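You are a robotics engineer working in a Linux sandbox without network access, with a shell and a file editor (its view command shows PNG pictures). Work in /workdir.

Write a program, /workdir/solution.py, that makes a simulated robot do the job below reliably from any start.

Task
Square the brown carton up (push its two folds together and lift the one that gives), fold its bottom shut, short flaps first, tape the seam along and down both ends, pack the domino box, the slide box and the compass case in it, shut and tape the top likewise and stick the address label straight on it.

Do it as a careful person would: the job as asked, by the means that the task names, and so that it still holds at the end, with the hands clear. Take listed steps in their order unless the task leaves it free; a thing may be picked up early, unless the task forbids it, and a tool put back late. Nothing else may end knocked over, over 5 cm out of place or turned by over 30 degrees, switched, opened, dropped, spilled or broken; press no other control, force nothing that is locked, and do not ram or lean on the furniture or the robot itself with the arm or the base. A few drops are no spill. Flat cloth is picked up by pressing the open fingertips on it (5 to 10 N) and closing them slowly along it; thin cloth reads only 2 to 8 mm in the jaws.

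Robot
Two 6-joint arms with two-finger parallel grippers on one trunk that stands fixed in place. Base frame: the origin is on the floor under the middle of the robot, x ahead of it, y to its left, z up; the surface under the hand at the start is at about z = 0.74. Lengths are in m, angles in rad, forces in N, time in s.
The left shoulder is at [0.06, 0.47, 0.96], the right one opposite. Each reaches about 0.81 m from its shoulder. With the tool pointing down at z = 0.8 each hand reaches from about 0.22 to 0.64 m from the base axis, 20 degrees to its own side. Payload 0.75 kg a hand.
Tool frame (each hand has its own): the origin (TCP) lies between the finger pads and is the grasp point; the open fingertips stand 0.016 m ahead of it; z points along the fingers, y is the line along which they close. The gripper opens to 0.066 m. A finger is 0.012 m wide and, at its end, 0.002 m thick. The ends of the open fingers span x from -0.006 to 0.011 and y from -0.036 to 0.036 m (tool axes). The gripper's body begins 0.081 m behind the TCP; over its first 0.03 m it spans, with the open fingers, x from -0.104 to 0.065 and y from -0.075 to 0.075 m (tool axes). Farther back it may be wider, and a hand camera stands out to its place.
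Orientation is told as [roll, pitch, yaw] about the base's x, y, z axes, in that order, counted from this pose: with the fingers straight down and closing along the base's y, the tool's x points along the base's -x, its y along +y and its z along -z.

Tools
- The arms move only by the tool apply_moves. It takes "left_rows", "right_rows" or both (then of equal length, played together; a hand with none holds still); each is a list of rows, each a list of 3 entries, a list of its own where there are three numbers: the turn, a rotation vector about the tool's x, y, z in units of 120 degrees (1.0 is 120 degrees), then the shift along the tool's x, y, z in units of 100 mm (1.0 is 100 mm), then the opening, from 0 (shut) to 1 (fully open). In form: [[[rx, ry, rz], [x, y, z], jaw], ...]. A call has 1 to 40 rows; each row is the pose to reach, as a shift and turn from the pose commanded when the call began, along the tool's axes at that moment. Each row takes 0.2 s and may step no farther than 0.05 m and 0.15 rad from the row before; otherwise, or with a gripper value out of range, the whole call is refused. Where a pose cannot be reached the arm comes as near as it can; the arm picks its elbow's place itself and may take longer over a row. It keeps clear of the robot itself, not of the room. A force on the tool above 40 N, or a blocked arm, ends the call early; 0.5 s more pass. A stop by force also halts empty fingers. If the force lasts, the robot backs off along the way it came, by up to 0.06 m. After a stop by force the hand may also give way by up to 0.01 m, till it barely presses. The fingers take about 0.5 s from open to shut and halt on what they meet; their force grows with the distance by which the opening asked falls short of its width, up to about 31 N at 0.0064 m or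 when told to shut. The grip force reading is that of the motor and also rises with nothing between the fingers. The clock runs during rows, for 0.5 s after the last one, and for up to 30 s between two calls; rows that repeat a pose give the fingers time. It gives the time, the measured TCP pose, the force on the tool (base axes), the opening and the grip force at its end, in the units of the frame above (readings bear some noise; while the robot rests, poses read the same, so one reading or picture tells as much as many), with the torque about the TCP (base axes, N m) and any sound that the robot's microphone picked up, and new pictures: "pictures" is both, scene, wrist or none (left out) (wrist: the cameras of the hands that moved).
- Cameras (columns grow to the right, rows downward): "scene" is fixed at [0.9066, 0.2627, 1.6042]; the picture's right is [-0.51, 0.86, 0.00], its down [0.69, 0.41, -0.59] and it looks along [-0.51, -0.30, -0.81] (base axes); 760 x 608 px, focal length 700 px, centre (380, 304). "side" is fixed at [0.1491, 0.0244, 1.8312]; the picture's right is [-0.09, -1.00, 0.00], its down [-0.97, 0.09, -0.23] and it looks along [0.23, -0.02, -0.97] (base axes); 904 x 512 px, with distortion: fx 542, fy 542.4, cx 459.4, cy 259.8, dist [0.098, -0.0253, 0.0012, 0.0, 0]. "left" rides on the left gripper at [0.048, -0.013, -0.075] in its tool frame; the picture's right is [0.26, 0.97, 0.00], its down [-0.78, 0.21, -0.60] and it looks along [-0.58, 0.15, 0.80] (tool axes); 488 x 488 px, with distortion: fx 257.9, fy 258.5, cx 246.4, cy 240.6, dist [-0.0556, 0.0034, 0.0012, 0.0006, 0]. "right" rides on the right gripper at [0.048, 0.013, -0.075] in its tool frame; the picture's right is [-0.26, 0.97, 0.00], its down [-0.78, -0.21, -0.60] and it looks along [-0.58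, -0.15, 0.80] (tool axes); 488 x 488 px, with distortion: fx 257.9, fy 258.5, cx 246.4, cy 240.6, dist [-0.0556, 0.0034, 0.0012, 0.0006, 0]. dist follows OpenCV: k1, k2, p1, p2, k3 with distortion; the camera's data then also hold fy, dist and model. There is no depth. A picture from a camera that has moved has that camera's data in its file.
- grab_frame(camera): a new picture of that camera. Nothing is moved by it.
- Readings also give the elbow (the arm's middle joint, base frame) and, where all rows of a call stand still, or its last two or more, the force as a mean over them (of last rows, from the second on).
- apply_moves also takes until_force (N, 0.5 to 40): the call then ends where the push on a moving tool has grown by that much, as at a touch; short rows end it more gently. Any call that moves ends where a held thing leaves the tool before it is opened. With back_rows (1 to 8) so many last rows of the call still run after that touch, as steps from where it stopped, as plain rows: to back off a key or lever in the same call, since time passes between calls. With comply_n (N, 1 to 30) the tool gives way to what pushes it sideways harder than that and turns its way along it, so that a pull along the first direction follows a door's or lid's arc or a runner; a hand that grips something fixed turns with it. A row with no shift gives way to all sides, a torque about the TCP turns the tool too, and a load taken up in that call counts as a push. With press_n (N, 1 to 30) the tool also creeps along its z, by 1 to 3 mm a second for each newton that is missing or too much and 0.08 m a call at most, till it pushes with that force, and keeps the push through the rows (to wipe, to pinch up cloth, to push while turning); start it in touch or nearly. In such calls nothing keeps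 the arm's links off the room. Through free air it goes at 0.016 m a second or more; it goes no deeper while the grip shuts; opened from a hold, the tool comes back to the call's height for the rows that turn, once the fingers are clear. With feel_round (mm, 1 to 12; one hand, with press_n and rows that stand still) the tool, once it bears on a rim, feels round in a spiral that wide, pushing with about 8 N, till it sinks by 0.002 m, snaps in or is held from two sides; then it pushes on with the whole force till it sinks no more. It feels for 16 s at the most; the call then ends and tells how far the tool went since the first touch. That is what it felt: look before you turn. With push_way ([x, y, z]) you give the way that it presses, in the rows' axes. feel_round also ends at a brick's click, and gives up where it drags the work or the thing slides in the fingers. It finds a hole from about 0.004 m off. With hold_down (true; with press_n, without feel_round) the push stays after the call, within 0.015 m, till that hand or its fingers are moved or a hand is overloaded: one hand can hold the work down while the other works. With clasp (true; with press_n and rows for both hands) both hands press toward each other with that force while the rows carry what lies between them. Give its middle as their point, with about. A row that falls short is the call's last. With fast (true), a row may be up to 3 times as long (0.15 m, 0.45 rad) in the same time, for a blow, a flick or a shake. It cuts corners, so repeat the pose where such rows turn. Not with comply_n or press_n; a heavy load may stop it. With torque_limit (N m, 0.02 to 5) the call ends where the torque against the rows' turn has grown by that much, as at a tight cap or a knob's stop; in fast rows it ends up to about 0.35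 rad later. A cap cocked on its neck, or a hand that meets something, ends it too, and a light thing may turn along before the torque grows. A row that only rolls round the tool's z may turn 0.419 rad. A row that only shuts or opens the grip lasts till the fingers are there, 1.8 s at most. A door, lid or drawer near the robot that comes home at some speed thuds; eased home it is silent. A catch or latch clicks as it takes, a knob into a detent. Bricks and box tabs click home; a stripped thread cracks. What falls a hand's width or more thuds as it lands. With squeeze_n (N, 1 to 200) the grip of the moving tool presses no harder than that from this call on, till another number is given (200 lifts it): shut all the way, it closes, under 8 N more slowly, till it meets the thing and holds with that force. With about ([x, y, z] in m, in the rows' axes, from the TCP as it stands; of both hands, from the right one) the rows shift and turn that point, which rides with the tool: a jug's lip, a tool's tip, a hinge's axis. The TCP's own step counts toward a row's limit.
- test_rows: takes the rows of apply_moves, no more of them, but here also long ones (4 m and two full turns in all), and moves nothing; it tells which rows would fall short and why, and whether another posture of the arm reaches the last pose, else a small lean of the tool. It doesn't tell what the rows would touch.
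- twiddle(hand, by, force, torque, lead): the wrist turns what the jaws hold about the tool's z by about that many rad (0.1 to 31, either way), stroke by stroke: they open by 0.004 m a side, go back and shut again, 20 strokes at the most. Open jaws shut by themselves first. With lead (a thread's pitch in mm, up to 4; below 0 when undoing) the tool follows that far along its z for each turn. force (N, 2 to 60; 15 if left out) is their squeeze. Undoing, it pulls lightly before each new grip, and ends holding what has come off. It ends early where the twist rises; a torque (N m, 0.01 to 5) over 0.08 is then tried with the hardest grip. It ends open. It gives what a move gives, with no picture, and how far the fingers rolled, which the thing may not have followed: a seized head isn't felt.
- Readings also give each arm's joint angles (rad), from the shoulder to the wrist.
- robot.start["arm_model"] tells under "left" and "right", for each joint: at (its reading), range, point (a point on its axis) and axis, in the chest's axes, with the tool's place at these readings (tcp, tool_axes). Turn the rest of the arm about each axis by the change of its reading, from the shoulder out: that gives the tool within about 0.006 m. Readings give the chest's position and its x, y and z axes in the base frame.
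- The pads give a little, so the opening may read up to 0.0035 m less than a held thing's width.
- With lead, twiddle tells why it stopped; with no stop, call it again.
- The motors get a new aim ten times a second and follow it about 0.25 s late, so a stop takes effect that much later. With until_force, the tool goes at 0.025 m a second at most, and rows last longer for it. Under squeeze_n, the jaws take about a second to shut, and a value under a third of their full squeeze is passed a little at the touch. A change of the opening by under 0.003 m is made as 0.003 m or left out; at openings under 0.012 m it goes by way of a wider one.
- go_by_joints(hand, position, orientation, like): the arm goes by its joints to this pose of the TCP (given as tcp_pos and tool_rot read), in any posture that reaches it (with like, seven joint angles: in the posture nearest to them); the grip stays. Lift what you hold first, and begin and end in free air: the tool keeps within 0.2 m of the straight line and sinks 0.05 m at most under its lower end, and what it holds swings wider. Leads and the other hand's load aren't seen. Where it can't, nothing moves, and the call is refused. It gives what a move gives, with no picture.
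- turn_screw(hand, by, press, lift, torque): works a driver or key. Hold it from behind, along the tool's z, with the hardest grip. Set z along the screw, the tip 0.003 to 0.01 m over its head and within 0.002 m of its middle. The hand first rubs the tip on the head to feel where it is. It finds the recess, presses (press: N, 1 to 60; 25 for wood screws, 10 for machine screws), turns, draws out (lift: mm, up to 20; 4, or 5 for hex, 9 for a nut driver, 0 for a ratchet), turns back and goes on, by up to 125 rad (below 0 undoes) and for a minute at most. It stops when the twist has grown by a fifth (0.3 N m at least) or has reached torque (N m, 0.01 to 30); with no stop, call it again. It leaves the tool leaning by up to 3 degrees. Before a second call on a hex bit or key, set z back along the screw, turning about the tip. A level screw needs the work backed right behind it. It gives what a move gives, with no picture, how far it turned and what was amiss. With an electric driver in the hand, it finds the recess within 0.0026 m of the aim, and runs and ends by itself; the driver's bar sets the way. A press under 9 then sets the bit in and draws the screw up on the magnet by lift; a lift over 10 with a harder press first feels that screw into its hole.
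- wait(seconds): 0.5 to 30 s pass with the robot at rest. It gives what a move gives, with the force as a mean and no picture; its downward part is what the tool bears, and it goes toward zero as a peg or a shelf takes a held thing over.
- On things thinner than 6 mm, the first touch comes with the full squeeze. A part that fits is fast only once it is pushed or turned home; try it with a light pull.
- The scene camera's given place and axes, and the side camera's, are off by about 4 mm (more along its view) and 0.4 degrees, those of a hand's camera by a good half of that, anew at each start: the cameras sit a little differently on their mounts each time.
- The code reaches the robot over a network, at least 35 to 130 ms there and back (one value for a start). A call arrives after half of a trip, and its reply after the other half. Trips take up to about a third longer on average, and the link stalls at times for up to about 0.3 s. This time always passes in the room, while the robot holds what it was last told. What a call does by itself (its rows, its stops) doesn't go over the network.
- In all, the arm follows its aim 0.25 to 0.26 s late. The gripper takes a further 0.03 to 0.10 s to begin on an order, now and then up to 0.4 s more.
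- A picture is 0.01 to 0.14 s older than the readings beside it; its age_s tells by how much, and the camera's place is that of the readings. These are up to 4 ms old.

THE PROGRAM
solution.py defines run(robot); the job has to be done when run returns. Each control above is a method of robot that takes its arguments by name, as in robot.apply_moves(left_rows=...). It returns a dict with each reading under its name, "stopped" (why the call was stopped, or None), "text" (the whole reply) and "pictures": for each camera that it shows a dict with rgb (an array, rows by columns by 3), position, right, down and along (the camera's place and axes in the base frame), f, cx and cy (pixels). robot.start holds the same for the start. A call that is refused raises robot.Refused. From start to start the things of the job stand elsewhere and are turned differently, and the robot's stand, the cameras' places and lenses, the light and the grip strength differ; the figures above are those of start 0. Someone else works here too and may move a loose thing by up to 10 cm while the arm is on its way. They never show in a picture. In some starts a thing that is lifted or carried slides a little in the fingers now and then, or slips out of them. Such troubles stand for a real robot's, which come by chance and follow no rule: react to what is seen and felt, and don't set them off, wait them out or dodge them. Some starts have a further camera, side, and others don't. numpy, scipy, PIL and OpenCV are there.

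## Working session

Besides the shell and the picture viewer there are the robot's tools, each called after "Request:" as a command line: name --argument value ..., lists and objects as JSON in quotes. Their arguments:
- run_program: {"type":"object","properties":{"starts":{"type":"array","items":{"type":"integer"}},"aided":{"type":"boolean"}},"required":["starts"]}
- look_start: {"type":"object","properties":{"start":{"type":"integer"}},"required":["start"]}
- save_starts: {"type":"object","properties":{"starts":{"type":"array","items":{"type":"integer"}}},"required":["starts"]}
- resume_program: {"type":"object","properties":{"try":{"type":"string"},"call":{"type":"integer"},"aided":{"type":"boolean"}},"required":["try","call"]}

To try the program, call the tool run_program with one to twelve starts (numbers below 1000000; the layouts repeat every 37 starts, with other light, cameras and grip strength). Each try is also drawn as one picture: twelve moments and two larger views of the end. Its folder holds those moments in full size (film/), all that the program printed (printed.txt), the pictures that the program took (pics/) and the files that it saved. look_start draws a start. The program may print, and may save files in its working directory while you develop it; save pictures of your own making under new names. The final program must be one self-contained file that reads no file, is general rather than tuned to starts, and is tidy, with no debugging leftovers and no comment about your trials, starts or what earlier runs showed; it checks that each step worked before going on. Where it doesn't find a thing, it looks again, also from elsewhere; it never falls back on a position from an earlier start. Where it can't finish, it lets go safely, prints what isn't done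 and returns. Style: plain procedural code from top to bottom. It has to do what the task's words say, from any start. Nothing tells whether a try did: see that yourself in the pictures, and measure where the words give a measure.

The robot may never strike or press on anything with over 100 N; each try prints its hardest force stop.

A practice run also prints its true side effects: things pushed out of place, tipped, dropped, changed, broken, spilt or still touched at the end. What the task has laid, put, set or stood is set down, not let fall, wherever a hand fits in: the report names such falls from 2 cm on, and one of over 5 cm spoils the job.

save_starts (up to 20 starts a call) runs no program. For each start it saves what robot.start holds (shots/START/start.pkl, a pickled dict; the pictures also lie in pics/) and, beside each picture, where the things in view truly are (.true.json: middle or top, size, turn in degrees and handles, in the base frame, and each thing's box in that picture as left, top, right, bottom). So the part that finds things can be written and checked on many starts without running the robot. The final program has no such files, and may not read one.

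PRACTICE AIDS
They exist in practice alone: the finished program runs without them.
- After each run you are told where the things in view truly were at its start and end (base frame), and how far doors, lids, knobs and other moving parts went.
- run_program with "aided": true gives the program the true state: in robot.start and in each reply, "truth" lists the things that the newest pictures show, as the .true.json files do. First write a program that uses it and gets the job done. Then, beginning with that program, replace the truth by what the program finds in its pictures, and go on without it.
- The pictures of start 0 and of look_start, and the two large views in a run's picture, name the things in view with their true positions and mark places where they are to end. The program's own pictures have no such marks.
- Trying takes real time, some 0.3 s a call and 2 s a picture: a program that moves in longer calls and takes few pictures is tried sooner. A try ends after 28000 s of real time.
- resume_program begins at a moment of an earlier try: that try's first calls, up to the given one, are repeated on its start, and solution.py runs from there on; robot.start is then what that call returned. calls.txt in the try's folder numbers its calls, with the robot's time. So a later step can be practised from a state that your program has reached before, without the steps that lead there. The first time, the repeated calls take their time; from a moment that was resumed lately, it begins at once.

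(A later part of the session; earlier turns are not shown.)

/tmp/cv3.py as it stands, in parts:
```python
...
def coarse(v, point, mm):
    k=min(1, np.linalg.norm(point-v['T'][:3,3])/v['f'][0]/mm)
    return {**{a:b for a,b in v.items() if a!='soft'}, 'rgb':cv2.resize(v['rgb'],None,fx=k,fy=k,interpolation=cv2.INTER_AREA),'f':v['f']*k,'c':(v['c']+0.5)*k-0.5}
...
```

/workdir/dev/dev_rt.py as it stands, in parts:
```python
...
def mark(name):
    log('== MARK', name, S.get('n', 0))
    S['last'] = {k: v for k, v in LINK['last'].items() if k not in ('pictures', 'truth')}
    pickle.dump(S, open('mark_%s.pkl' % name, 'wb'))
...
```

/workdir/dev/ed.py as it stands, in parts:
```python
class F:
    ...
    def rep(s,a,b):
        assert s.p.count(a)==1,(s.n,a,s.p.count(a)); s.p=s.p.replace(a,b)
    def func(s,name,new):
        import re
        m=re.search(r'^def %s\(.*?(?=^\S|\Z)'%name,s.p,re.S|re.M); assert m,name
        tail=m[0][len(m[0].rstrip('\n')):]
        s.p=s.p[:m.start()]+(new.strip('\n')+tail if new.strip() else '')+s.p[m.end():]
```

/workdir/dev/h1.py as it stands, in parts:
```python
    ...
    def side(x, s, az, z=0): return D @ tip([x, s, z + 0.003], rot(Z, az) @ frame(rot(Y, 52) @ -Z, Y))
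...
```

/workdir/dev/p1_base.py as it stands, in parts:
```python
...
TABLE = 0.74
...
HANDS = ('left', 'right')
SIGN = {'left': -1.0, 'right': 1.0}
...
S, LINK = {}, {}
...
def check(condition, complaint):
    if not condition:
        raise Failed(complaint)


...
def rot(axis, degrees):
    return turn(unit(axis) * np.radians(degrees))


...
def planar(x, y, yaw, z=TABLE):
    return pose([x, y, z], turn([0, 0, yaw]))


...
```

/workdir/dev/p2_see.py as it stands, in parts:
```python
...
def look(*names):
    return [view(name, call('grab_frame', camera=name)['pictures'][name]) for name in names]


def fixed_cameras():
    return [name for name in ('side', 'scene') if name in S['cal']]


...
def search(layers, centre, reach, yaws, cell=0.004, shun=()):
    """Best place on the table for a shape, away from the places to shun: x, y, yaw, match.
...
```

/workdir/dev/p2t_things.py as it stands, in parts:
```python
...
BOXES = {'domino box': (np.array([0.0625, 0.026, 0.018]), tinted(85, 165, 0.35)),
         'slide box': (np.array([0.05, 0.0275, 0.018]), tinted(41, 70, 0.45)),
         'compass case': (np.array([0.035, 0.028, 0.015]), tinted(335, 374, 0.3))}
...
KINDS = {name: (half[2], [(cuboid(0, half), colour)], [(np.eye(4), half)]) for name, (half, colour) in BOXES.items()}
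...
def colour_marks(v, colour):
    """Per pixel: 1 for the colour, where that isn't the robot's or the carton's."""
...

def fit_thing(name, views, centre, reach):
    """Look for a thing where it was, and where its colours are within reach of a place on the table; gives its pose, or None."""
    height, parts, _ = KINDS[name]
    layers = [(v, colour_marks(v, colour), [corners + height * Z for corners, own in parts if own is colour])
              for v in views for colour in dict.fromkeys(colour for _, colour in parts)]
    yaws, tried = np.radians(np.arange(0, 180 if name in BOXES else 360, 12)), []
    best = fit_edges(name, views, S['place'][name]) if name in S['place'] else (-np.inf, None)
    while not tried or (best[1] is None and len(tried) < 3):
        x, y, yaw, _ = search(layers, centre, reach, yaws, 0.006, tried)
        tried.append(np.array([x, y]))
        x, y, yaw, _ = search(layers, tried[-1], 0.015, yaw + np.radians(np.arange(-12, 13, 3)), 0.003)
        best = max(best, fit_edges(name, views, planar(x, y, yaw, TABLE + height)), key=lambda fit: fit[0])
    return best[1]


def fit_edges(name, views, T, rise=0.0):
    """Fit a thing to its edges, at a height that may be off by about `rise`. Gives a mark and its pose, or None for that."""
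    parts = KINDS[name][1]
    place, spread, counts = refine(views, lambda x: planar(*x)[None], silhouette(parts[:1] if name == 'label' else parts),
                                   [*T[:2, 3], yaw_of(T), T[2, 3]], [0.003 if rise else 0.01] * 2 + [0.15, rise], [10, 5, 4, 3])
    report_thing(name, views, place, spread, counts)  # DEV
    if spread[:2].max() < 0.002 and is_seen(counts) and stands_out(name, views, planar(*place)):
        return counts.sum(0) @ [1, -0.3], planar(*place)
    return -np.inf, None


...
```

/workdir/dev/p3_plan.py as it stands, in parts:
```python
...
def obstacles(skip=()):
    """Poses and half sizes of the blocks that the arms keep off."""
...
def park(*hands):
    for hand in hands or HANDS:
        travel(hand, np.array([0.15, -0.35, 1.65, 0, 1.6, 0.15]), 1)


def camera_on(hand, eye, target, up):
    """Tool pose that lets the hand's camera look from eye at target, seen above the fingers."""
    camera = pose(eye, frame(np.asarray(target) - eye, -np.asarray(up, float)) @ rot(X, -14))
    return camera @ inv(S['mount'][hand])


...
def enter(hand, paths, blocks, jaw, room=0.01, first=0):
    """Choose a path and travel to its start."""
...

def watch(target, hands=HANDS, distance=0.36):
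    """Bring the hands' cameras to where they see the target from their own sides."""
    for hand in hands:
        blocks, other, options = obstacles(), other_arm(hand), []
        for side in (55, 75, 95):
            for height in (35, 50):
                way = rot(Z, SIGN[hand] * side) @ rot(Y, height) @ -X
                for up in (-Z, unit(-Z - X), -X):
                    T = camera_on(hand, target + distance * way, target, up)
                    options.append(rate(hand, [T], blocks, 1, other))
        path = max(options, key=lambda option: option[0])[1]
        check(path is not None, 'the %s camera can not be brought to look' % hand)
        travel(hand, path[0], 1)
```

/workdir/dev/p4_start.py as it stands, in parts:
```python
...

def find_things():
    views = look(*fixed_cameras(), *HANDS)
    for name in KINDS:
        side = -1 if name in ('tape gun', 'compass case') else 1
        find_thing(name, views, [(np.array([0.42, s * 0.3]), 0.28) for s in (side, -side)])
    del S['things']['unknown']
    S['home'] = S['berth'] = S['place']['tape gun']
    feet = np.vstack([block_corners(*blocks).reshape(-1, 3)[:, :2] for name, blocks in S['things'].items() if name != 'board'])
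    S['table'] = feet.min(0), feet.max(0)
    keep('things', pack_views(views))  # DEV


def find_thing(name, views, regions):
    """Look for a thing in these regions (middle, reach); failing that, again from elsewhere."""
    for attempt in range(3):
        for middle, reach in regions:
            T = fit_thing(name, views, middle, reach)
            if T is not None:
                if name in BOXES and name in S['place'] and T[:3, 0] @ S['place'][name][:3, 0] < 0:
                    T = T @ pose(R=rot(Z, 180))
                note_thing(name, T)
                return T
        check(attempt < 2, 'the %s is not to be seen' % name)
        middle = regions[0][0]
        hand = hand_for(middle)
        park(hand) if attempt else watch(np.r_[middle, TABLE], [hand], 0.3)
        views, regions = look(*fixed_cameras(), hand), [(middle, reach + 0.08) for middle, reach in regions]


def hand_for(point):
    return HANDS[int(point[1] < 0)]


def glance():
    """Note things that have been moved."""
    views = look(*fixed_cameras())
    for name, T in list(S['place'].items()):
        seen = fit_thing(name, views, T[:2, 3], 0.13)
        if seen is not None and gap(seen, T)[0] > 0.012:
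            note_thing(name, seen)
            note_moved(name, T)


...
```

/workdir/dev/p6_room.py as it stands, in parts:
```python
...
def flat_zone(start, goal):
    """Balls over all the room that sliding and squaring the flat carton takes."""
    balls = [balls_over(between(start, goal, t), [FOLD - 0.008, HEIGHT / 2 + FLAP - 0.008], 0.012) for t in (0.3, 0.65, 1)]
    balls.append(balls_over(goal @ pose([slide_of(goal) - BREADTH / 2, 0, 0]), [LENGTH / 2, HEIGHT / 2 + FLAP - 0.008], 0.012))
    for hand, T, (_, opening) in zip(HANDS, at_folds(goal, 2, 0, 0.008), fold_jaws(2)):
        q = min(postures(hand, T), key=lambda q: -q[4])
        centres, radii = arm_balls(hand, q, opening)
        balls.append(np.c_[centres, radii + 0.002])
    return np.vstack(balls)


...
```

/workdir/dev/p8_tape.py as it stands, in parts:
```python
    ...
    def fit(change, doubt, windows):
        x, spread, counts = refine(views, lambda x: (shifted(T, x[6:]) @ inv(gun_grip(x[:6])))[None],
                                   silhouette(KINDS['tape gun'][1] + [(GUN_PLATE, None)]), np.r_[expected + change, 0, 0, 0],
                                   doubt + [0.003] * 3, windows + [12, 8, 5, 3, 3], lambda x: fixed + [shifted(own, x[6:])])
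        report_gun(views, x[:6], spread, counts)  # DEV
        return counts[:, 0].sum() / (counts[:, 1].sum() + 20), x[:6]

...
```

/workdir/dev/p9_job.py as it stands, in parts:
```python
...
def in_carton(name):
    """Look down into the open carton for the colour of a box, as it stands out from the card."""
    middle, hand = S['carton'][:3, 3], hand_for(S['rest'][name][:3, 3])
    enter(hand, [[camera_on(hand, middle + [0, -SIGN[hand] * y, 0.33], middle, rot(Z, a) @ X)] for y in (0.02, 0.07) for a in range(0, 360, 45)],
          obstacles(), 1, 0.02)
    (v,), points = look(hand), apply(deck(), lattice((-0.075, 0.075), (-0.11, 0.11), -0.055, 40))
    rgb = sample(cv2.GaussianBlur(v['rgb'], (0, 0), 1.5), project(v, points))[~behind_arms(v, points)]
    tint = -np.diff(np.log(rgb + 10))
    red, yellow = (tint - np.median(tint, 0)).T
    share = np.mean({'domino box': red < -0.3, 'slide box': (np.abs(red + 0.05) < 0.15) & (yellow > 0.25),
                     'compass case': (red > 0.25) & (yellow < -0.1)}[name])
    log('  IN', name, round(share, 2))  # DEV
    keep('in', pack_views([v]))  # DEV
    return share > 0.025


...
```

```bash
cd /workdir/dev; cp -r /workdir/dev/p*.py old/ 2>/dev/null; mkdir -p old/v18; cp p*.py old/v18/; rm -f old/p[0-9]*.py
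cat > /tmp/e1.py <<'EOF'
from ed import F
with F('p2t_things.py') as f:
    f.func('fit_thing', '''def fit_thing(name, views, centre, reach, least=0):
    """Look for a thing where it was, and where its colours are within reach of a place on the table.

    Gives its pose, or None if no fit has more than the least mark. The label stands out of its feeder on the robot's side."""
    height, parts, _ = KINDS[name]
    layers = [(v, colour_marks(v, colour), [corners + height * Z for corners, own in parts if own is colour])
              for v in views for colour in dict.fromkeys(colour for _, colour in parts)]
    yaws, tried = np.radians(np.arange(*{'tape gun': (0, 360), 'label': (-162, -12)}.get(name, (0, 180)), 12)), []
    best = fit_edges(name, views, S['place'][name]) if name in S['place'] else (-np.inf, None)
    while not tried or (best[1] is None and len(tried) < 3):
        x, y, yaw, _ = search(layers, centre, reach, yaws, 0.006, tried)
        tried.append(np.array([x, y]))
        x, y, yaw, _ = search(layers, tried[-1], 0.015, yaw + np.radians(np.arange(-12, 13, 3)), 0.003)
        best = max(best, fit_edges(name, views, planar(x, y, yaw, TABLE + height)), key=lambda fit: fit[0])
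    return best[1] if best[0] > least else None
''')
    f.rep('''def fit_edges(name, views, T, rise=0.0):''', '''def coarse(v, point):
    """A view shrunk till a pixel spans a millimetre at this point, so that rounded edges look sharp."""
    k = np.linalg.norm(point - v['T'][:3, 3]) / v['f'][0] / 0.001
    if k >= 1:
        return v
    return dict({key: value for key, value in v.items() if key != 'soft'}, f=v['f'] * k, c=(v['c'] + 0.5) * k - 0.5,
                rgb=cv2.resize(v['rgb'], None, fx=k, fy=k, interpolation=cv2.INTER_AREA))


def fit_edges(name, views, T, rise=0.0):''')
    f.rep('''    parts = KINDS[name][1]
    place,''', '''    parts, views = KINDS[name][1], [coarse(v, T[:3, 3]) if name in BOXES else v for v in views]
    place,''')
with F('p3_plan.py') as f:
    f.rep('''def watch(target''', '''def look_down(hand, middle):
    """Bring a hand's camera straight over a point."""
    enter(hand, [[camera_on(hand, middle + [0, -SIGN[hand] * y, 0.33], middle, rot(Z, a) @ X)] for y in (0.02, 0.07) for a in range(0, 360, 45)],
          obstacles(), 1, 0.02)


def watch(target''')
with F('p9_job.py') as f:
    f.rep('''    middle, hand = S['carton'][:3, 3], hand_for(S['rest'][name][:3, 3])
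    enter(hand, [[camera_on(hand, middle + [0, -SIGN[hand] * y, 0.33], middle, rot(Z, a) @ X)] for y in (0.02, 0.07) for a in range(0, 360, 45)],
          obstacles(), 1, 0.02)
''', '''    hand = hand_for(S['rest'][name][:3, 3])
    look_down(hand, S['carton'][:3, 3])
''')
with F('p4_start.py') as f:
    f.rep('''def find_things():
    views = look(*fixed_cameras(), *HANDS)
''', '''def find_things():
    for hand in HANDS:
        look_down(hand, np.array([0.38, SIGN[hand] * 0.33, TABLE]))
    views = look(*HANDS)
    park()
    views += look(*fixed_cameras(), *HANDS)
''')
    f.rep('''    for attempt in range(3):
        for middle, reach in regions:''', '''    for attempt in range(4):
        for middle, reach in regions:''')
    f.rep('''        check(attempt < 2, 'the %s is not to be seen' % name)
        middle = regions[0][0]
        hand = hand_for(middle)
        park(hand) if attempt else watch(np.r_[middle, TABLE], [hand], 0.3)
''', '''        check(attempt < 3, 'the %s is not to be seen' % name)
        middle = np.r_[regions[0][0], TABLE]
        hand = hand_for(middle)
        if attempt == 0:
            look_down(hand, middle)
        elif attempt == 1:
            watch(middle, [hand], 0.3)
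        else:
            park(hand)
''')
    f.rep("seen = fit_thing(name, views, T[:2, 3], 0.13)", "seen = fit_thing(name, views, T[:2, 3], 0.13, 20)")
with F('p6_room.py') as f:
    f.rep("balls.append(np.c_[centres, radii + 0.002])", "balls.append(np.c_[centres, radii + 0.005])")
EOF
PYTHONPATH=. python3 /tmp/e1.py; cat dryall.sh; cat /tmp/ft.py; grep -n "THING" ../runs/089_start53/log.txt | tail -12 | cut -c1-160; grep -n "def report_thing" -A10 dev_rt.py
```

```text
#!/bin/bash
cd /workdir/dev
SH=${SH-1} OMP_NUM_THREADS=1 LOW=${LOW--0.02} python3 dry.py n $(seq 0 18) > /tmp/d1.txt 2>&1 &
SH=${SH-1} OMP_NUM_THREADS=1 LOW=${LOW--0.02} python3 dry.py n $(seq 19 36) > /tmp/d2.txt 2>&1; wait
cat /tmp/d1.txt /tmp/d2.txt | sed 's/compass case/C/g; s/tape gun/G/g; s/slide box/S/g; s/domino box/D/g; s/cpu [0-9]*//; s/t=[0-9]* //; s/\[[^]]*\]//g' | tr -s ' ' | cut -c1-220 | tr '\n' '|'; echo
exec(open('/workdir/dev/off.py').read())
import time, collections
VERBOSE=False
def report_thing(*a): pass
if len(sys.argv)>2: exec(open(sys.argv[2]).read())
rng=np.random.default_rng(0); res=collections.Counter(); bad=[]; t0=time.time()
fs=[]
for d in sorted(glob.glob('/workdir/runs/08[89]_*'))[int(sys.argv[1])::2]:
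    f=sorted(glob.glob(d+'/keep_*_fit.pkl')); fs+=f[3::9]
for f in fs:
    K=kept(f.split('/')[3],int(f.split('keep_')[1][:3])); views=K['views']
    for name in list(S['place']):
        t=K['truth'].get(TRUE_NAME.get(name,name))
        if not t or t['tilt']>3: continue
        true=planar(*(np.array(t['centre'])+off())[:2],np.radians(t['yaw']),TABLE+KINDS[name][0]); old=S['place'][name]
        for moved in (0,1):
          for sub,vs in (('fix',[v for v in views if v['name'] not in HANDS]),('one',[v for v in views if v['name'] in ('scene',hand_for(true[:3,3]))])):
            d=(rng.uniform(0.015,0.1)*moved+0.002)*np.r_[unit(rng.normal(size=2)),0]
            note_thing(name,shifted(true,d))
            T=fit_thing(name,vs,S['place'][name][:2,3],0.13)
            e=None if T is None else np.linalg.norm((T-true)[:2,3]); a=None if T is None else abs(wrap((yaw_of(T)-yaw_of(true))*(1+(name in BOXES))))/(1+(name in BOXES))
            r='none' if T is None else 'ok' if e<0.009 and a<0.09 else 'BAD'
            res[name,moved,r]+=1
            if r=='BAD': bad.append((f[14:40],name,moved,sub,round(1000*e),round(np.degrees(a))))
        note_thing(name,old)
for n in KINDS: print('%-13s'%n,*['%s:%d/%d/%d'%(('still','moved')[m],res[n,m,'ok'],res[n,m,'none'],res[n,m,'BAD']) for m in (0,1)])
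for b in bad[:10]: print(b)
print('%.0f s'%(time.time()-t0),len(fs))
330:  THING tape gun     [ 0.408 -0.4  ] -9 err [1.4 2.8] -0.2 spread [0.3 0.2] 118/142 162/178 0/0 97/140
331:  THING label        [0.475 0.258] -90 err [-0.8 -1.1] 0.1 spread [0.5 0.3] 46/46 75/79
332:  THING tape gun     [ 0.407 -0.399] -9 err [1.1 3.3] 0.1 spread [0.3 0.3] 119/142 161/178
349:  THING tape gun     [ 0.408 -0.4  ] -9 err [1.5 2.7] -0.2 spread [0.3 0.2] 113/140 159/178 0/0 90/142
350:  THING label        [0.475 0.258] -90 err [-0.8 -1.1] 0.0 spread [0.5 0.3] 45/46 76/79
351:  THING tape gun     [ 0.407 -0.399] -9 err [1.  3.3] 0.1 spread [0.3 0.3] 119/141 160/178
368:  THING tape gun     [ 0.408 -0.4  ] -9 err [1.5 2.7] -0.2 spread [0.3 0.2] 114/142 161/178 0/0 101/141
369:  THING label        [0.475 0.258] -90 err [-0.8 -1.1] 0.1 spread [0.5 0.3] 44/46 76/79
370:  THING tape gun     [ 0.407 -0.399] -9 err [1.  3.3] 0.1 spread [0.3 0.3] 116/142 160/178
387:  THING tape gun     [ 0.408 -0.4  ] -9 err [1.5 2.7] -0.2 spread [0.3 0.2] 112/141 161/178 0/0 102/140
388:  THING label        [0.475 0.258] -90 err [-0.7 -1.1] 0.0 spread [0.5 0.3] 45/46 79/79
389:  THING tape gun     [ 0.407 -0.399] -9 err [1.  3.3] 0.1 spread [0.3 0.3] 118/142 163/178
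63:def report_thing(name, views, place, spread, counts):
64-    t = LINK.get('truth', {}).get(TRUE_NAME.get(name, name)); e = ''
65-    if t: e = 'err %s %.1f' % (np.round((place[:2] - t['centre'][:2] - off()[:2]) * 1000, 1), (np.degrees(place[2]) - t['yaw'] + 90) % 180 - 90 if name in BOXES else (np.degrees(place[2]) - t['yaw'] + 180) % 360 - 180)
66-    log('  THING %-12s' % name, np.round(place[:2], 3), '%.0f' % np.degrees(wrap(place[2])), e, 'spread', np.round(spread[:2] * 1000, 1), ' '.join('%d/%d' % tuple(c) for c in counts))
67-def off(): return S.get('off', np.zeros(3))
68-def note_offset(place):
69-    t = LINK.get('truth', {}).get('brown carton')
70-    if LINK.get('truth'): S['off'] = np.zeros(3)
71-    if t:
72-        S['off'] = np.r_[apply(planar(*place), [-0.075, 0, 0])[:2] - t['centre'][:2], 0]; log('OFF', S['off'] * 1000, 'yaw', round(np.degrees(place[2]) - t['yaw'], 1))
73-def pack_views(views): return dict(views=[{k: (x.astype(np.float16) if k == 'rgb' else x) for k, x in v.items() if k != 'soft'} for v in views], truth=LINK.get('truth'), S={k: x for k, x in S.items() if k != 'last'})
```

```bash
cd /workdir/dev; sed -i 's/def fit_thing(name, views, centre, reach, least=0):/def fit_thing(name, views, centre, reach, least=-np.inf):/' p2t_things.py; (./dryall.sh > /tmp/dry_out.txt 2>&1 &) ; cat final.py; cp ../solution.py /tmp/sol_089.py; python3 final.py; cp /tmp/sol_089.py ../solution.py
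```

```text
"""final.py: solution.py without the DEV lines"""
import glob, re, ast, builtins, symtable
out=[]
for f in sorted(glob.glob('/workdir/dev/p[0-9]*.py')):
    out+=[l for l in open(f).read().split('\n')[:-1] if not l.rstrip().endswith('# DEV')]
src=re.sub(r'\n{4,}','\n\n\n','\n'.join(out)+'\n')
tree=ast.parse(src); top=symtable.symtable(src,'s','exec')
known={s.get_name() for s in top.get_symbols() if s.is_assigned() or s.is_imported() or s.is_namespace()}|set(dir(builtins))
used=set()
def walk(t):
    for s in t.get_symbols():
        if s.is_referenced() and (s.is_global() or t is top): used.add(s.get_name())
    for c in t.get_children(): walk(c)
walk(top)
print('undefined',used-known); print('unused',known-used-set(dir(builtins))-{'run'})
for fn in ast.walk(tree):
    if isinstance(fn,ast.FunctionDef):
        st={n.id for n in ast.walk(fn) if isinstance(n,ast.Name) and isinstance(n.ctx,ast.Store)}|{a.arg for a in fn.args.args}
        ld={n.id for n in ast.walk(fn) if isinstance(n,ast.Name) and isinstance(n.ctx,ast.Load)}
        if st-ld-{'_'}: print('unused local',fn.name,st-ld-{'_'})
open('/workdir/solution.py','w').write(src); print(len(out),'lines; longest',max(map(len,out)))
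undefined set()
unused {'on_level'}
unused local enter {'mark'}
unused local learn_arms {'spread'}
unused local fit_carton {'spread'}
unused local see_gun {'spread'}
unused local put_gun {'mark'}
unused local outline {'window'}
unused local fit {'spread'}
unused local laying {'droop'}
2493 lines; longest 145
```

```bash
cd /workdir/dev; cat p1_base.py | grep -v "# DEV"
```

```text
"""Set up, pack, tape and label the brown carton."""
import cv2
import numpy as np
from scipy.ndimage import map_coordinates
from scipy.sparse.csgraph import dijkstra
from scipy.spatial import ConvexHull
from scipy.spatial.distance import cdist
from scipy.spatial.transform import Rotation

TABLE = 0.74
X, Y, Z = np.eye(3)
DOWN = np.diag([-1.0, 1.0, -1.0])
HANDS = ('left', 'right')
SIGN = {'left': -1.0, 'right': 1.0}
FULL = 200

# What the program knows: commands, calibration and where things are. And the robot, with what it has last told.
S, LINK = {}, {}


class Failed(Exception):
    """A step that can't be finished."""


def check(condition, complaint):
    if not condition:
        raise Failed(complaint)


# ---------------------------------------------------------------- geometry

def unit(v):
    v = np.asarray(v, float)
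    return v / np.linalg.norm(v)


def turn(vector):
    return cv2.Rodrigues(np.asarray(vector, float))[0]


def rot(axis, degrees):
    return turn(unit(axis) * np.radians(degrees))


def pose(p=(0, 0, 0), R=np.eye(3)):
    T = np.eye(4)
    T[:3, :3] = R
    T[:3, 3] = p
    return T


def small(x):
    """Pose from a shift and a rotation vector."""
    return pose(x[:3], turn(x[3:6]))


def planar(x, y, yaw, z=TABLE):
    return pose([x, y, z], turn([0, 0, yaw]))


def yaw_of(T):
    return np.arctan2(T[1, 0], T[0, 0])


def wrap(angle):
    return (angle + np.pi) % (2 * np.pi) - np.pi


def inv(T):
    return pose(-T[:3, :3].T @ T[:3, 3], T[:3, :3].T)


def apply(T, points):
    return np.asarray(points, float) @ T[:3, :3].T + T[:3, 3]


def shifted(T, d):
    return pose(T[:3, 3] + d, T[:3, :3])


def frame(z, y):
    """Axes with the given z, and y as near as can be to the given one."""
    z = unit(z)
    y = unit(np.asarray(y, float) - z * np.dot(y, z))
    return np.column_stack([np.cross(y, z), y, z])


def tip(p, R):
    """Tool pose that puts the middle between the fingertips at p."""
    return pose(np.asarray(p, float) - R @ [0.002, 0, 0.016], R)


def lattice(xs, ys, z, count=24):
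    return np.stack(np.meshgrid(np.linspace(*xs, count), np.linspace(*ys, count), [z]), -1).reshape(-1, 3)


def rotvec(R):
    return Rotation.from_matrix(R).as_rotvec()


def between(A, B, t):
    R = A[:3, :3] @ turn(t * rotvec(A[:3, :3].T @ B[:3, :3]))
    return pose(A[:3, 3] + t * (B[:3, 3] - A[:3, 3]), R)


def gap(A, B):
    cos = (np.trace(A[:3, :3].T @ B[:3, :3]) - 1) / 2
    return np.linalg.norm(A[:3, 3] - B[:3, 3]), np.arccos(np.clip(cos, -1, 1))


# -------------------------------------------------------------- kinematics

LIMITS = np.array([[-3.054, 3.054], [-1.815, 1.222], [0.035, 3.107],
                   [-3.054, 3.054], [-1.833, 2.199], [-3.054, 3.054]])
LINKS = np.array([[0, 0, 0], [0, 0, 0], [0.0595, 0, 0.3], [0, 0, 0.2], [0, 0, 0.1], [0, 0, 0.1997]])
STIFFNESS = np.array([70, 270, 240, 80, 120, 6.0])
FRICTION = np.array([0.0016, 0.0130, 0.0068, 0.002, 0.002, 0.002])
# An arm's calibration: joint offsets (6), base pose (6), camera mount (6).
ARM_PRIOR = np.r_[np.radians([1, 1, 1, 3, 3, 3]), [0.007] * 3, np.radians([0.8, 0.8, 0.01]),
                  [0.002] * 3, np.radians([0.25] * 3)]
NOMINAL = np.zeros(18)


def shoulder(hand, cal):
    return shifted(small(cal[6:12]), [0.06, -0.47 * SIGN[hand], 0.96])


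def chain(hand, q, cal=None):
    """Frames of the six links; the last is the tool's."""
    cal = S['cal'][hand] if cal is None else cal
    T, frames = shoulder(hand, cal), []
    for j, angle in enumerate(q + cal[:6]):
        T = T @ pose(LINKS[j], turn(angle * (Y if j in (1, 2, 4) else SIGN[hand] * Z)))
        frames.append(T)
    return frames


def fk(hand, q, cal=None):
    return chain(hand, q, cal)[-1]


def postures(hand, T, cal=None):
    """Joint readings for a tool pose: none, or one for each way the wrist can bend."""
    cal = S['cal'][hand] if cal is None else cal
    s, T = SIGN[hand], inv(shoulder(hand, cal)) @ T
    w = T[:3, 3] - LINKS[5, 2] * T[:3, 2]
    upper, lower, crank = np.hypot(0.3, 0.0595), 0.3, np.arctan2(0.0595, 0.3)
    cos = (w @ w - upper ** 2 - lower ** 2) / (2 * upper * lower)
    if abs(cos) > 1:
        return []
    waist, bend = np.arctan2(w[1], w[0]), np.arccos(cos)
    lift = np.arctan2(np.hypot(w[0], w[1]), w[2]) - np.arctan2(lower * np.sin(bend), upper + lower * cos) - crank
    M = (turn(waist * Z) @ turn((lift + bend + crank) * Y)).T @ T[:3, :3]
    pitch = np.arccos(np.clip(M[2, 2], -1, 1))
    return [wrap(np.array([s * waist, lift, bend + crank, s * np.arctan2(k * M[1, 2], k * M[0, 2]), k * pitch,
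                           s * np.arctan2(k * M[2, 1], -k * M[2, 0])]) - cal[:6]) for k in (1, -1)]


def margin(q):
    """How far the joints are from their ends and from a stretched elbow."""
    return min(np.min(q - LIMITS[:, 0]), np.min(LIMITS[:, 1] - q), q[2] - 0.36)


def nearest(hand, T, like, cal=None):
    found = [q for q in postures(hand, T, cal) if margin(q) > 0.02]
    return min(found, key=lambda q: np.abs(q - like).sum()) if found else None


def sag(hand, q):
    """How far gravity pulls the joints from their command."""
    F = chain(hand, q, NOMINAL)
    masses = [(1, 0.8, apply(F[1], [0.04, 0, 0.2])), (2, 0.32, apply(F[2], [0, 0, 0.1])),
              (2, 0.41, apply(F[3], [0, 0, 0.05])), (2, 0.7, apply(F[4], [0, 0, 0.1]))]
    out = np.zeros(6)
    for j in (1, 2):
        out[j] = 0.0026 * sum(F[j][:3, 1] @ np.cross(c - F[j][:3, 3], -9.81 * m * Z) for k, m, c in masses if k >= j)
    return out


def lead(hand, q, force):
    """How far the command has to lie ahead of the joints to bear the load and to push with this force."""
    F = chain(hand, q)
    middle, weight = S['weight'].get(hand, (np.zeros(3), 0))
    points = apply(F[5], [S['point'].get(hand, [0, 0, 0.016]), middle])
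    axes = [T[:3, 1] if j in (1, 2, 4) else SIGN[hand] * T[:3, 2] for j, T in enumerate(F)]
    return np.array([axis @ np.cross(points - T[:3, 3], [force, weight * Z]).sum(0) for axis, T in zip(axes, F)]) / STIFFNESS


def read_pose(hand, reply):
    return pose(reply[hand + '_tcp_pos'], Rotation.from_euler('xyz', reply[hand + '_tool_rot']).as_matrix() @ DOWN)


def joints(hand):
    """The joint readings, refined by the finer reading of the tool's place."""
    q = np.delete(LINK['last'][hand + '_joint angles'], 2)
    fine = min(postures(hand, read_pose(hand, LINK['last']), NOMINAL) or [q], key=lambda p: np.abs(p - q).sum())
    return fine if np.abs(fine - q).max() < 0.01 else q


def tool(hand):
    """Where the tool truly is."""
    return fk(hand, joints(hand))


def aimed(hand):
    """Where the tool was last sent."""
    return fk(hand, S['aim'][hand])


def width(hand):
    return LINK['last'][hand + '_width']


# ------------------------------------------------------------------ motion

def call(name, **args):
    try:
        reply = getattr(LINK['robot'], name)(**args)
    except LINK['robot'].Refused as refusal:
        raise Failed('a move was refused: %s' % refusal)
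    if name != 'grab_frame':
        LINK['last'] = reply
        LINK['sounds'] = LINK.get('sounds', '') + ''.join(line for line in reply['text'].splitlines() if line.startswith('heard'))
    return reply


def listen():
    """What the microphone has picked up since it was last asked."""
    return LINK.pop('sounds', '')


def resync(hand, q=None):
    """Give the arm a command that is known exactly: this posture, or to stay where it is."""
    q = joints(hand) if q is None else q
    T = fk(hand, q - sag(hand, q), NOMINAL)
    call('go_by_joints', hand=hand, position=T[:3, 3].tolist(), like=np.insert(q, 2, 0).tolist(),
         orientation=Rotation.from_matrix(T[:3, :3] @ DOWN).as_euler('xyz').tolist())
    S['cmd'][hand], S['aim'][hand], S['way'][hand], S['force'][hand] = T, q, np.zeros(6), np.zeros(3)


def follow(hand, poses, start=None):
    """Joint path through the poses, or None if the arm can't follow them."""
    q, path = S['aim'][hand] if start is None else start, []
    for T in poses:
        new = nearest(hand, T, q)
        if new is None or np.abs(new - q).max() > 0.9:
            return None
        q = new
        path.append(q)
    return path


def subdivide(ways, step, angle, rows=1):
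    """Cut the hands' way points into common small steps."""
    out = {hand: [] for hand in ways}
    for k in range(max(len(way) for way in ways.values()) - 1):
        legs = {hand: (way[min(k, len(way) - 1)], way[min(k + 1, len(way) - 1)]) for hand, way in ways.items()}
        sizes = [gap(*leg) for leg in legs.values()]
        n = int(max(rows, *(np.ceil(max(d / step, a / angle) - 1e-6) for d, a in sizes)))
        for hand, leg in legs.items():
            out[hand] += [between(*leg, (i + 1) / n) for i in range(n)]
    return out


def play(paths, jaws=None, rest=0, forces=None, **options):
    """Run joint paths, one row for each point, making up for sag and friction and adding the forces to push with."""
    S['jaw'].update(jaws or {})
    poses = {}
    for hand, path in paths.items():
        poses[hand], q, way = [S['cmd'][hand]], S['aim'][hand], S['way'][hand]
        before = S['force'][hand]
        S['force'][hand] = np.asarray((forces or {}).get(hand, before), float)
        ahead = q + lead(hand, q, before)
        for k, q in enumerate(path):
            behind, ahead = ahead, q + lead(hand, q, before + (S['force'][hand] - before) * (k + 1) / len(path))
            way = np.clip(way + (ahead - behind) / 0.002, -1, 1)
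            poses[hand].append(fk(hand, np.clip(ahead - sag(hand, q) + way * FRICTION, *(LIMITS + [0.021, -0.021]).T), NOMINAL))
        poses[hand] += poses[hand][-1:] * rest
        S['aim'][hand], S['way'][hand] = q, way
    poses = subdivide(poses, 0.048, 0.145)
    for i in range(0, len(next(iter(poses.values()))), 40):
        args = {}
        for hand in paths:
            steps = [inv(S['cmd'][hand]) @ T for T in poses[hand][i:i + 40]]
            args[hand + '_rows'] = [[(rotvec(D[:3, :3]) / np.radians(120)).tolist(), (10 * D[:3, 3]).tolist(), S['jaw'][hand]]
                                    for D in steps]
            S['cmd'][hand] = poses[hand][i:i + 40][-1]
        reply = call('apply_moves', **args, **options)
        if reply['stopped'] or 'out of reach' in reply['text']:
            for hand in paths:
                resync(hand)
            raise Failed(reply['stopped'] or 'an arm does not reach')


def move(left=None, right=None, jaws=None, step=0.03, angle=0.11, rest=0, forces=None, rows=1):
    """Move the hands in straight lines through one pose or a list of poses each."""
    goals = {'left': left, 'right': right}
    ways = {}
    for hand in HANDS:
        if goals[hand] is not None or hand in (jaws or {}) or hand in (forces or {}):
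            goal = aimed(hand) if goals[hand] is None else goals[hand]
            ways[hand] = [aimed(hand)] + (goal if isinstance(goal, list) else [goal])
    paths = {hand: follow(hand, poses) for hand, poses in subdivide(ways, step, angle, rows).items()}
    check(None not in paths.values(), 'an arm does not reach')
    play(paths, jaws, rest, forces)


def swing(goals, jaws=None, speed=1.0):
    """Move by joints, through one posture or a list of postures for each hand."""
    ways = {hand: [S['aim'][hand]] + (goal if isinstance(goal, list) else [goal]) for hand, goal in goals.items()}
    paths = {hand: [] for hand in goals}
    for k in range(max(len(way) for way in ways.values()) - 1):
        legs = {hand: (way[min(k, len(way) - 1)], way[min(k + 1, len(way) - 1)]) for hand, way in ways.items()}
        n = 1
        for hand, (a, b) in legs.items():
            poses = [fk(hand, a + t * (b - a)) for t in np.linspace(0, 1, 9)]
            d, r = 8 * np.max([gap(A, B) for A, B in zip(poses, poses[1:])], 0)
            n = max(n, int(np.ceil(max(d / 0.033, r / 0.115, np.abs(b - a).max() / 0.2) / speed)))
        for hand, (a, b) in legs.items():
            paths[hand] += [a + (i + 1) / n * (b - a) for i in range(n)]
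    play(paths, jaws)


def grip(rest=3, **jaws):
    move(jaws=jaws, rest=rest)


def squeeze(hand, force, rest=6):
    """Shut the fingers, with no more than this force."""
    play({hand: [S['aim'][hand]]}, {hand: 0}, rest, squeeze_n=force)


def release(hand, jaw):
    """Open the fingers, and only then give them their full force back."""
    grip(**{hand: jaw})
    play({hand: [S['aim'][hand]]}, squeeze_n=FULL)
```

```bash
cd /workdir/dev; grep -n "def on_level" -A9 p*.py; grep -n "on_level" *.py | grep -v "^old" | head; grep -nE "\bspread\b" p4_start.py p5_carton.py p8_tape.py p2_see.py | cut -c1-170; grep -n "mark, " p8_tape.py p3_plan.py | cut -c1-160; grep -n "def outline" -B2 -A3 p*.py | cut -c1-160
```

```text
p2_see.py:59:def on_level(v, pixels, z):
p2_see.py-60-    d = rays(v, pixels)
p2_see.py-61-    return v['T'][:3, 3] + d * ((z - v['T'][2, 3]) / d[:, 2:])
p2_see.py-62-
p2_see.py-63-
p2_see.py-64-def sample(image, pixels):
p2_see.py-65-    """Image values at fractional pixels."""
p2_see.py-66-    flat = pixels.reshape(-1, 2)[:, ::-1].T
p2_see.py-67-    if image.ndim == 2:
p2_see.py-68-        return map_coordinates(image, flat, order=1, mode='nearest').reshape(pixels.shape[:-1])
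p2_see.py:59:def on_level(v, pixels, z):
p4_start.py:74:    places, spread, counts = calibrate(groups, places, [40, 30, 20, 10, 5, 3, 3])
p5_carton.py:34:    x, spread, counts = refine(views, lambda x: plates(placed(x), x[6:]), carton_outline, np.r_[np.zeros(6), shape], sigma,
p5_carton.py:36:    report_carton(views, placed(x), x[6:], spread, counts)  # DEV
p8_tape.py:120:        x, spread, counts = refine(views, lambda x: (shifted(T, x[6:]) @ inv(gun_grip(x[:6])))[None],
p8_tape.py:123:        report_gun(views, x[:6], spread, counts)  # DEV
p2_see.py:232:    """Fit the numbers x of a model to edges. Gives x, its spread and each view's share of edges found.
p2_see.py:261:    spread = np.zeros(len(x))
p2_see.py:262:    spread[free] = np.sqrt(np.diag(np.linalg.inv(H))) * sigma
p2_see.py:266:    return x, spread, counts
p2_see.py:376:    x, spread, counts = refine(views, model, outline, start, np.r_[np.concatenate(priors), [0.02, 0.02, 0.05] * len(groups)],
p2_see.py:379:    return x[cuts[-1]:].reshape(-1, 3), spread, counts
p8_tape.py:177:    mark, q, (above, *arc) = plan_gun(shifted(gun, gun[:3, :3] @ np.maximum((S['grasp'] - GUN_HUNG)[:3] * [1, 0, 1], [-1, 0, 0])))
p3_plan.py:137:    """The best of some paths: its mark, its joint path and the path itself."""
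p3_plan.py:144:    mark, q, path = choose(hand, paths, blocks, jaw, other_arm(hand), first)
p3_plan.py:145:    log('  enter', hand, sys._getframe(1).f_code.co_qualname.split('.')[0], round(mark, 2), [p is path for p in paths + [None]].index(True))  # D
p2_see.py-365-        return np.vstack([plates(lying(*place, FLAT[0]), FLAT) for place in x[cuts[-1]:].reshape(-1, 3)])
p2_see.py-366-
p2_see.py:367:    def outline(poses, v, window):
p2_see.py-368-        body, *rest = carton_outline(poses[12 * v['group']:12 * v['group'] + 12], v, window)
p2_see.py-369-        return body + 12 * v['group'], *rest
p2_see.py-370-
--
p2t_things.py-60-    hulls, tests = [ConvexHull(corners) for corners, _ in parts], [test for _, test in parts if test]
p2t_things.py-61-
p2t_things.py:62:    def outline(poses, v, window):
p2t_things.py-63-        eye, found = apply(inv(poses[0]), v['T'][:3, 3]), []
p2t_things.py-64-        for k, hull in enumerate(hulls[:len(tests)]):
p2t_things.py-65-            facing = hull.equations[:, :3] @ eye + hull.equations[:, 3] > 0
```

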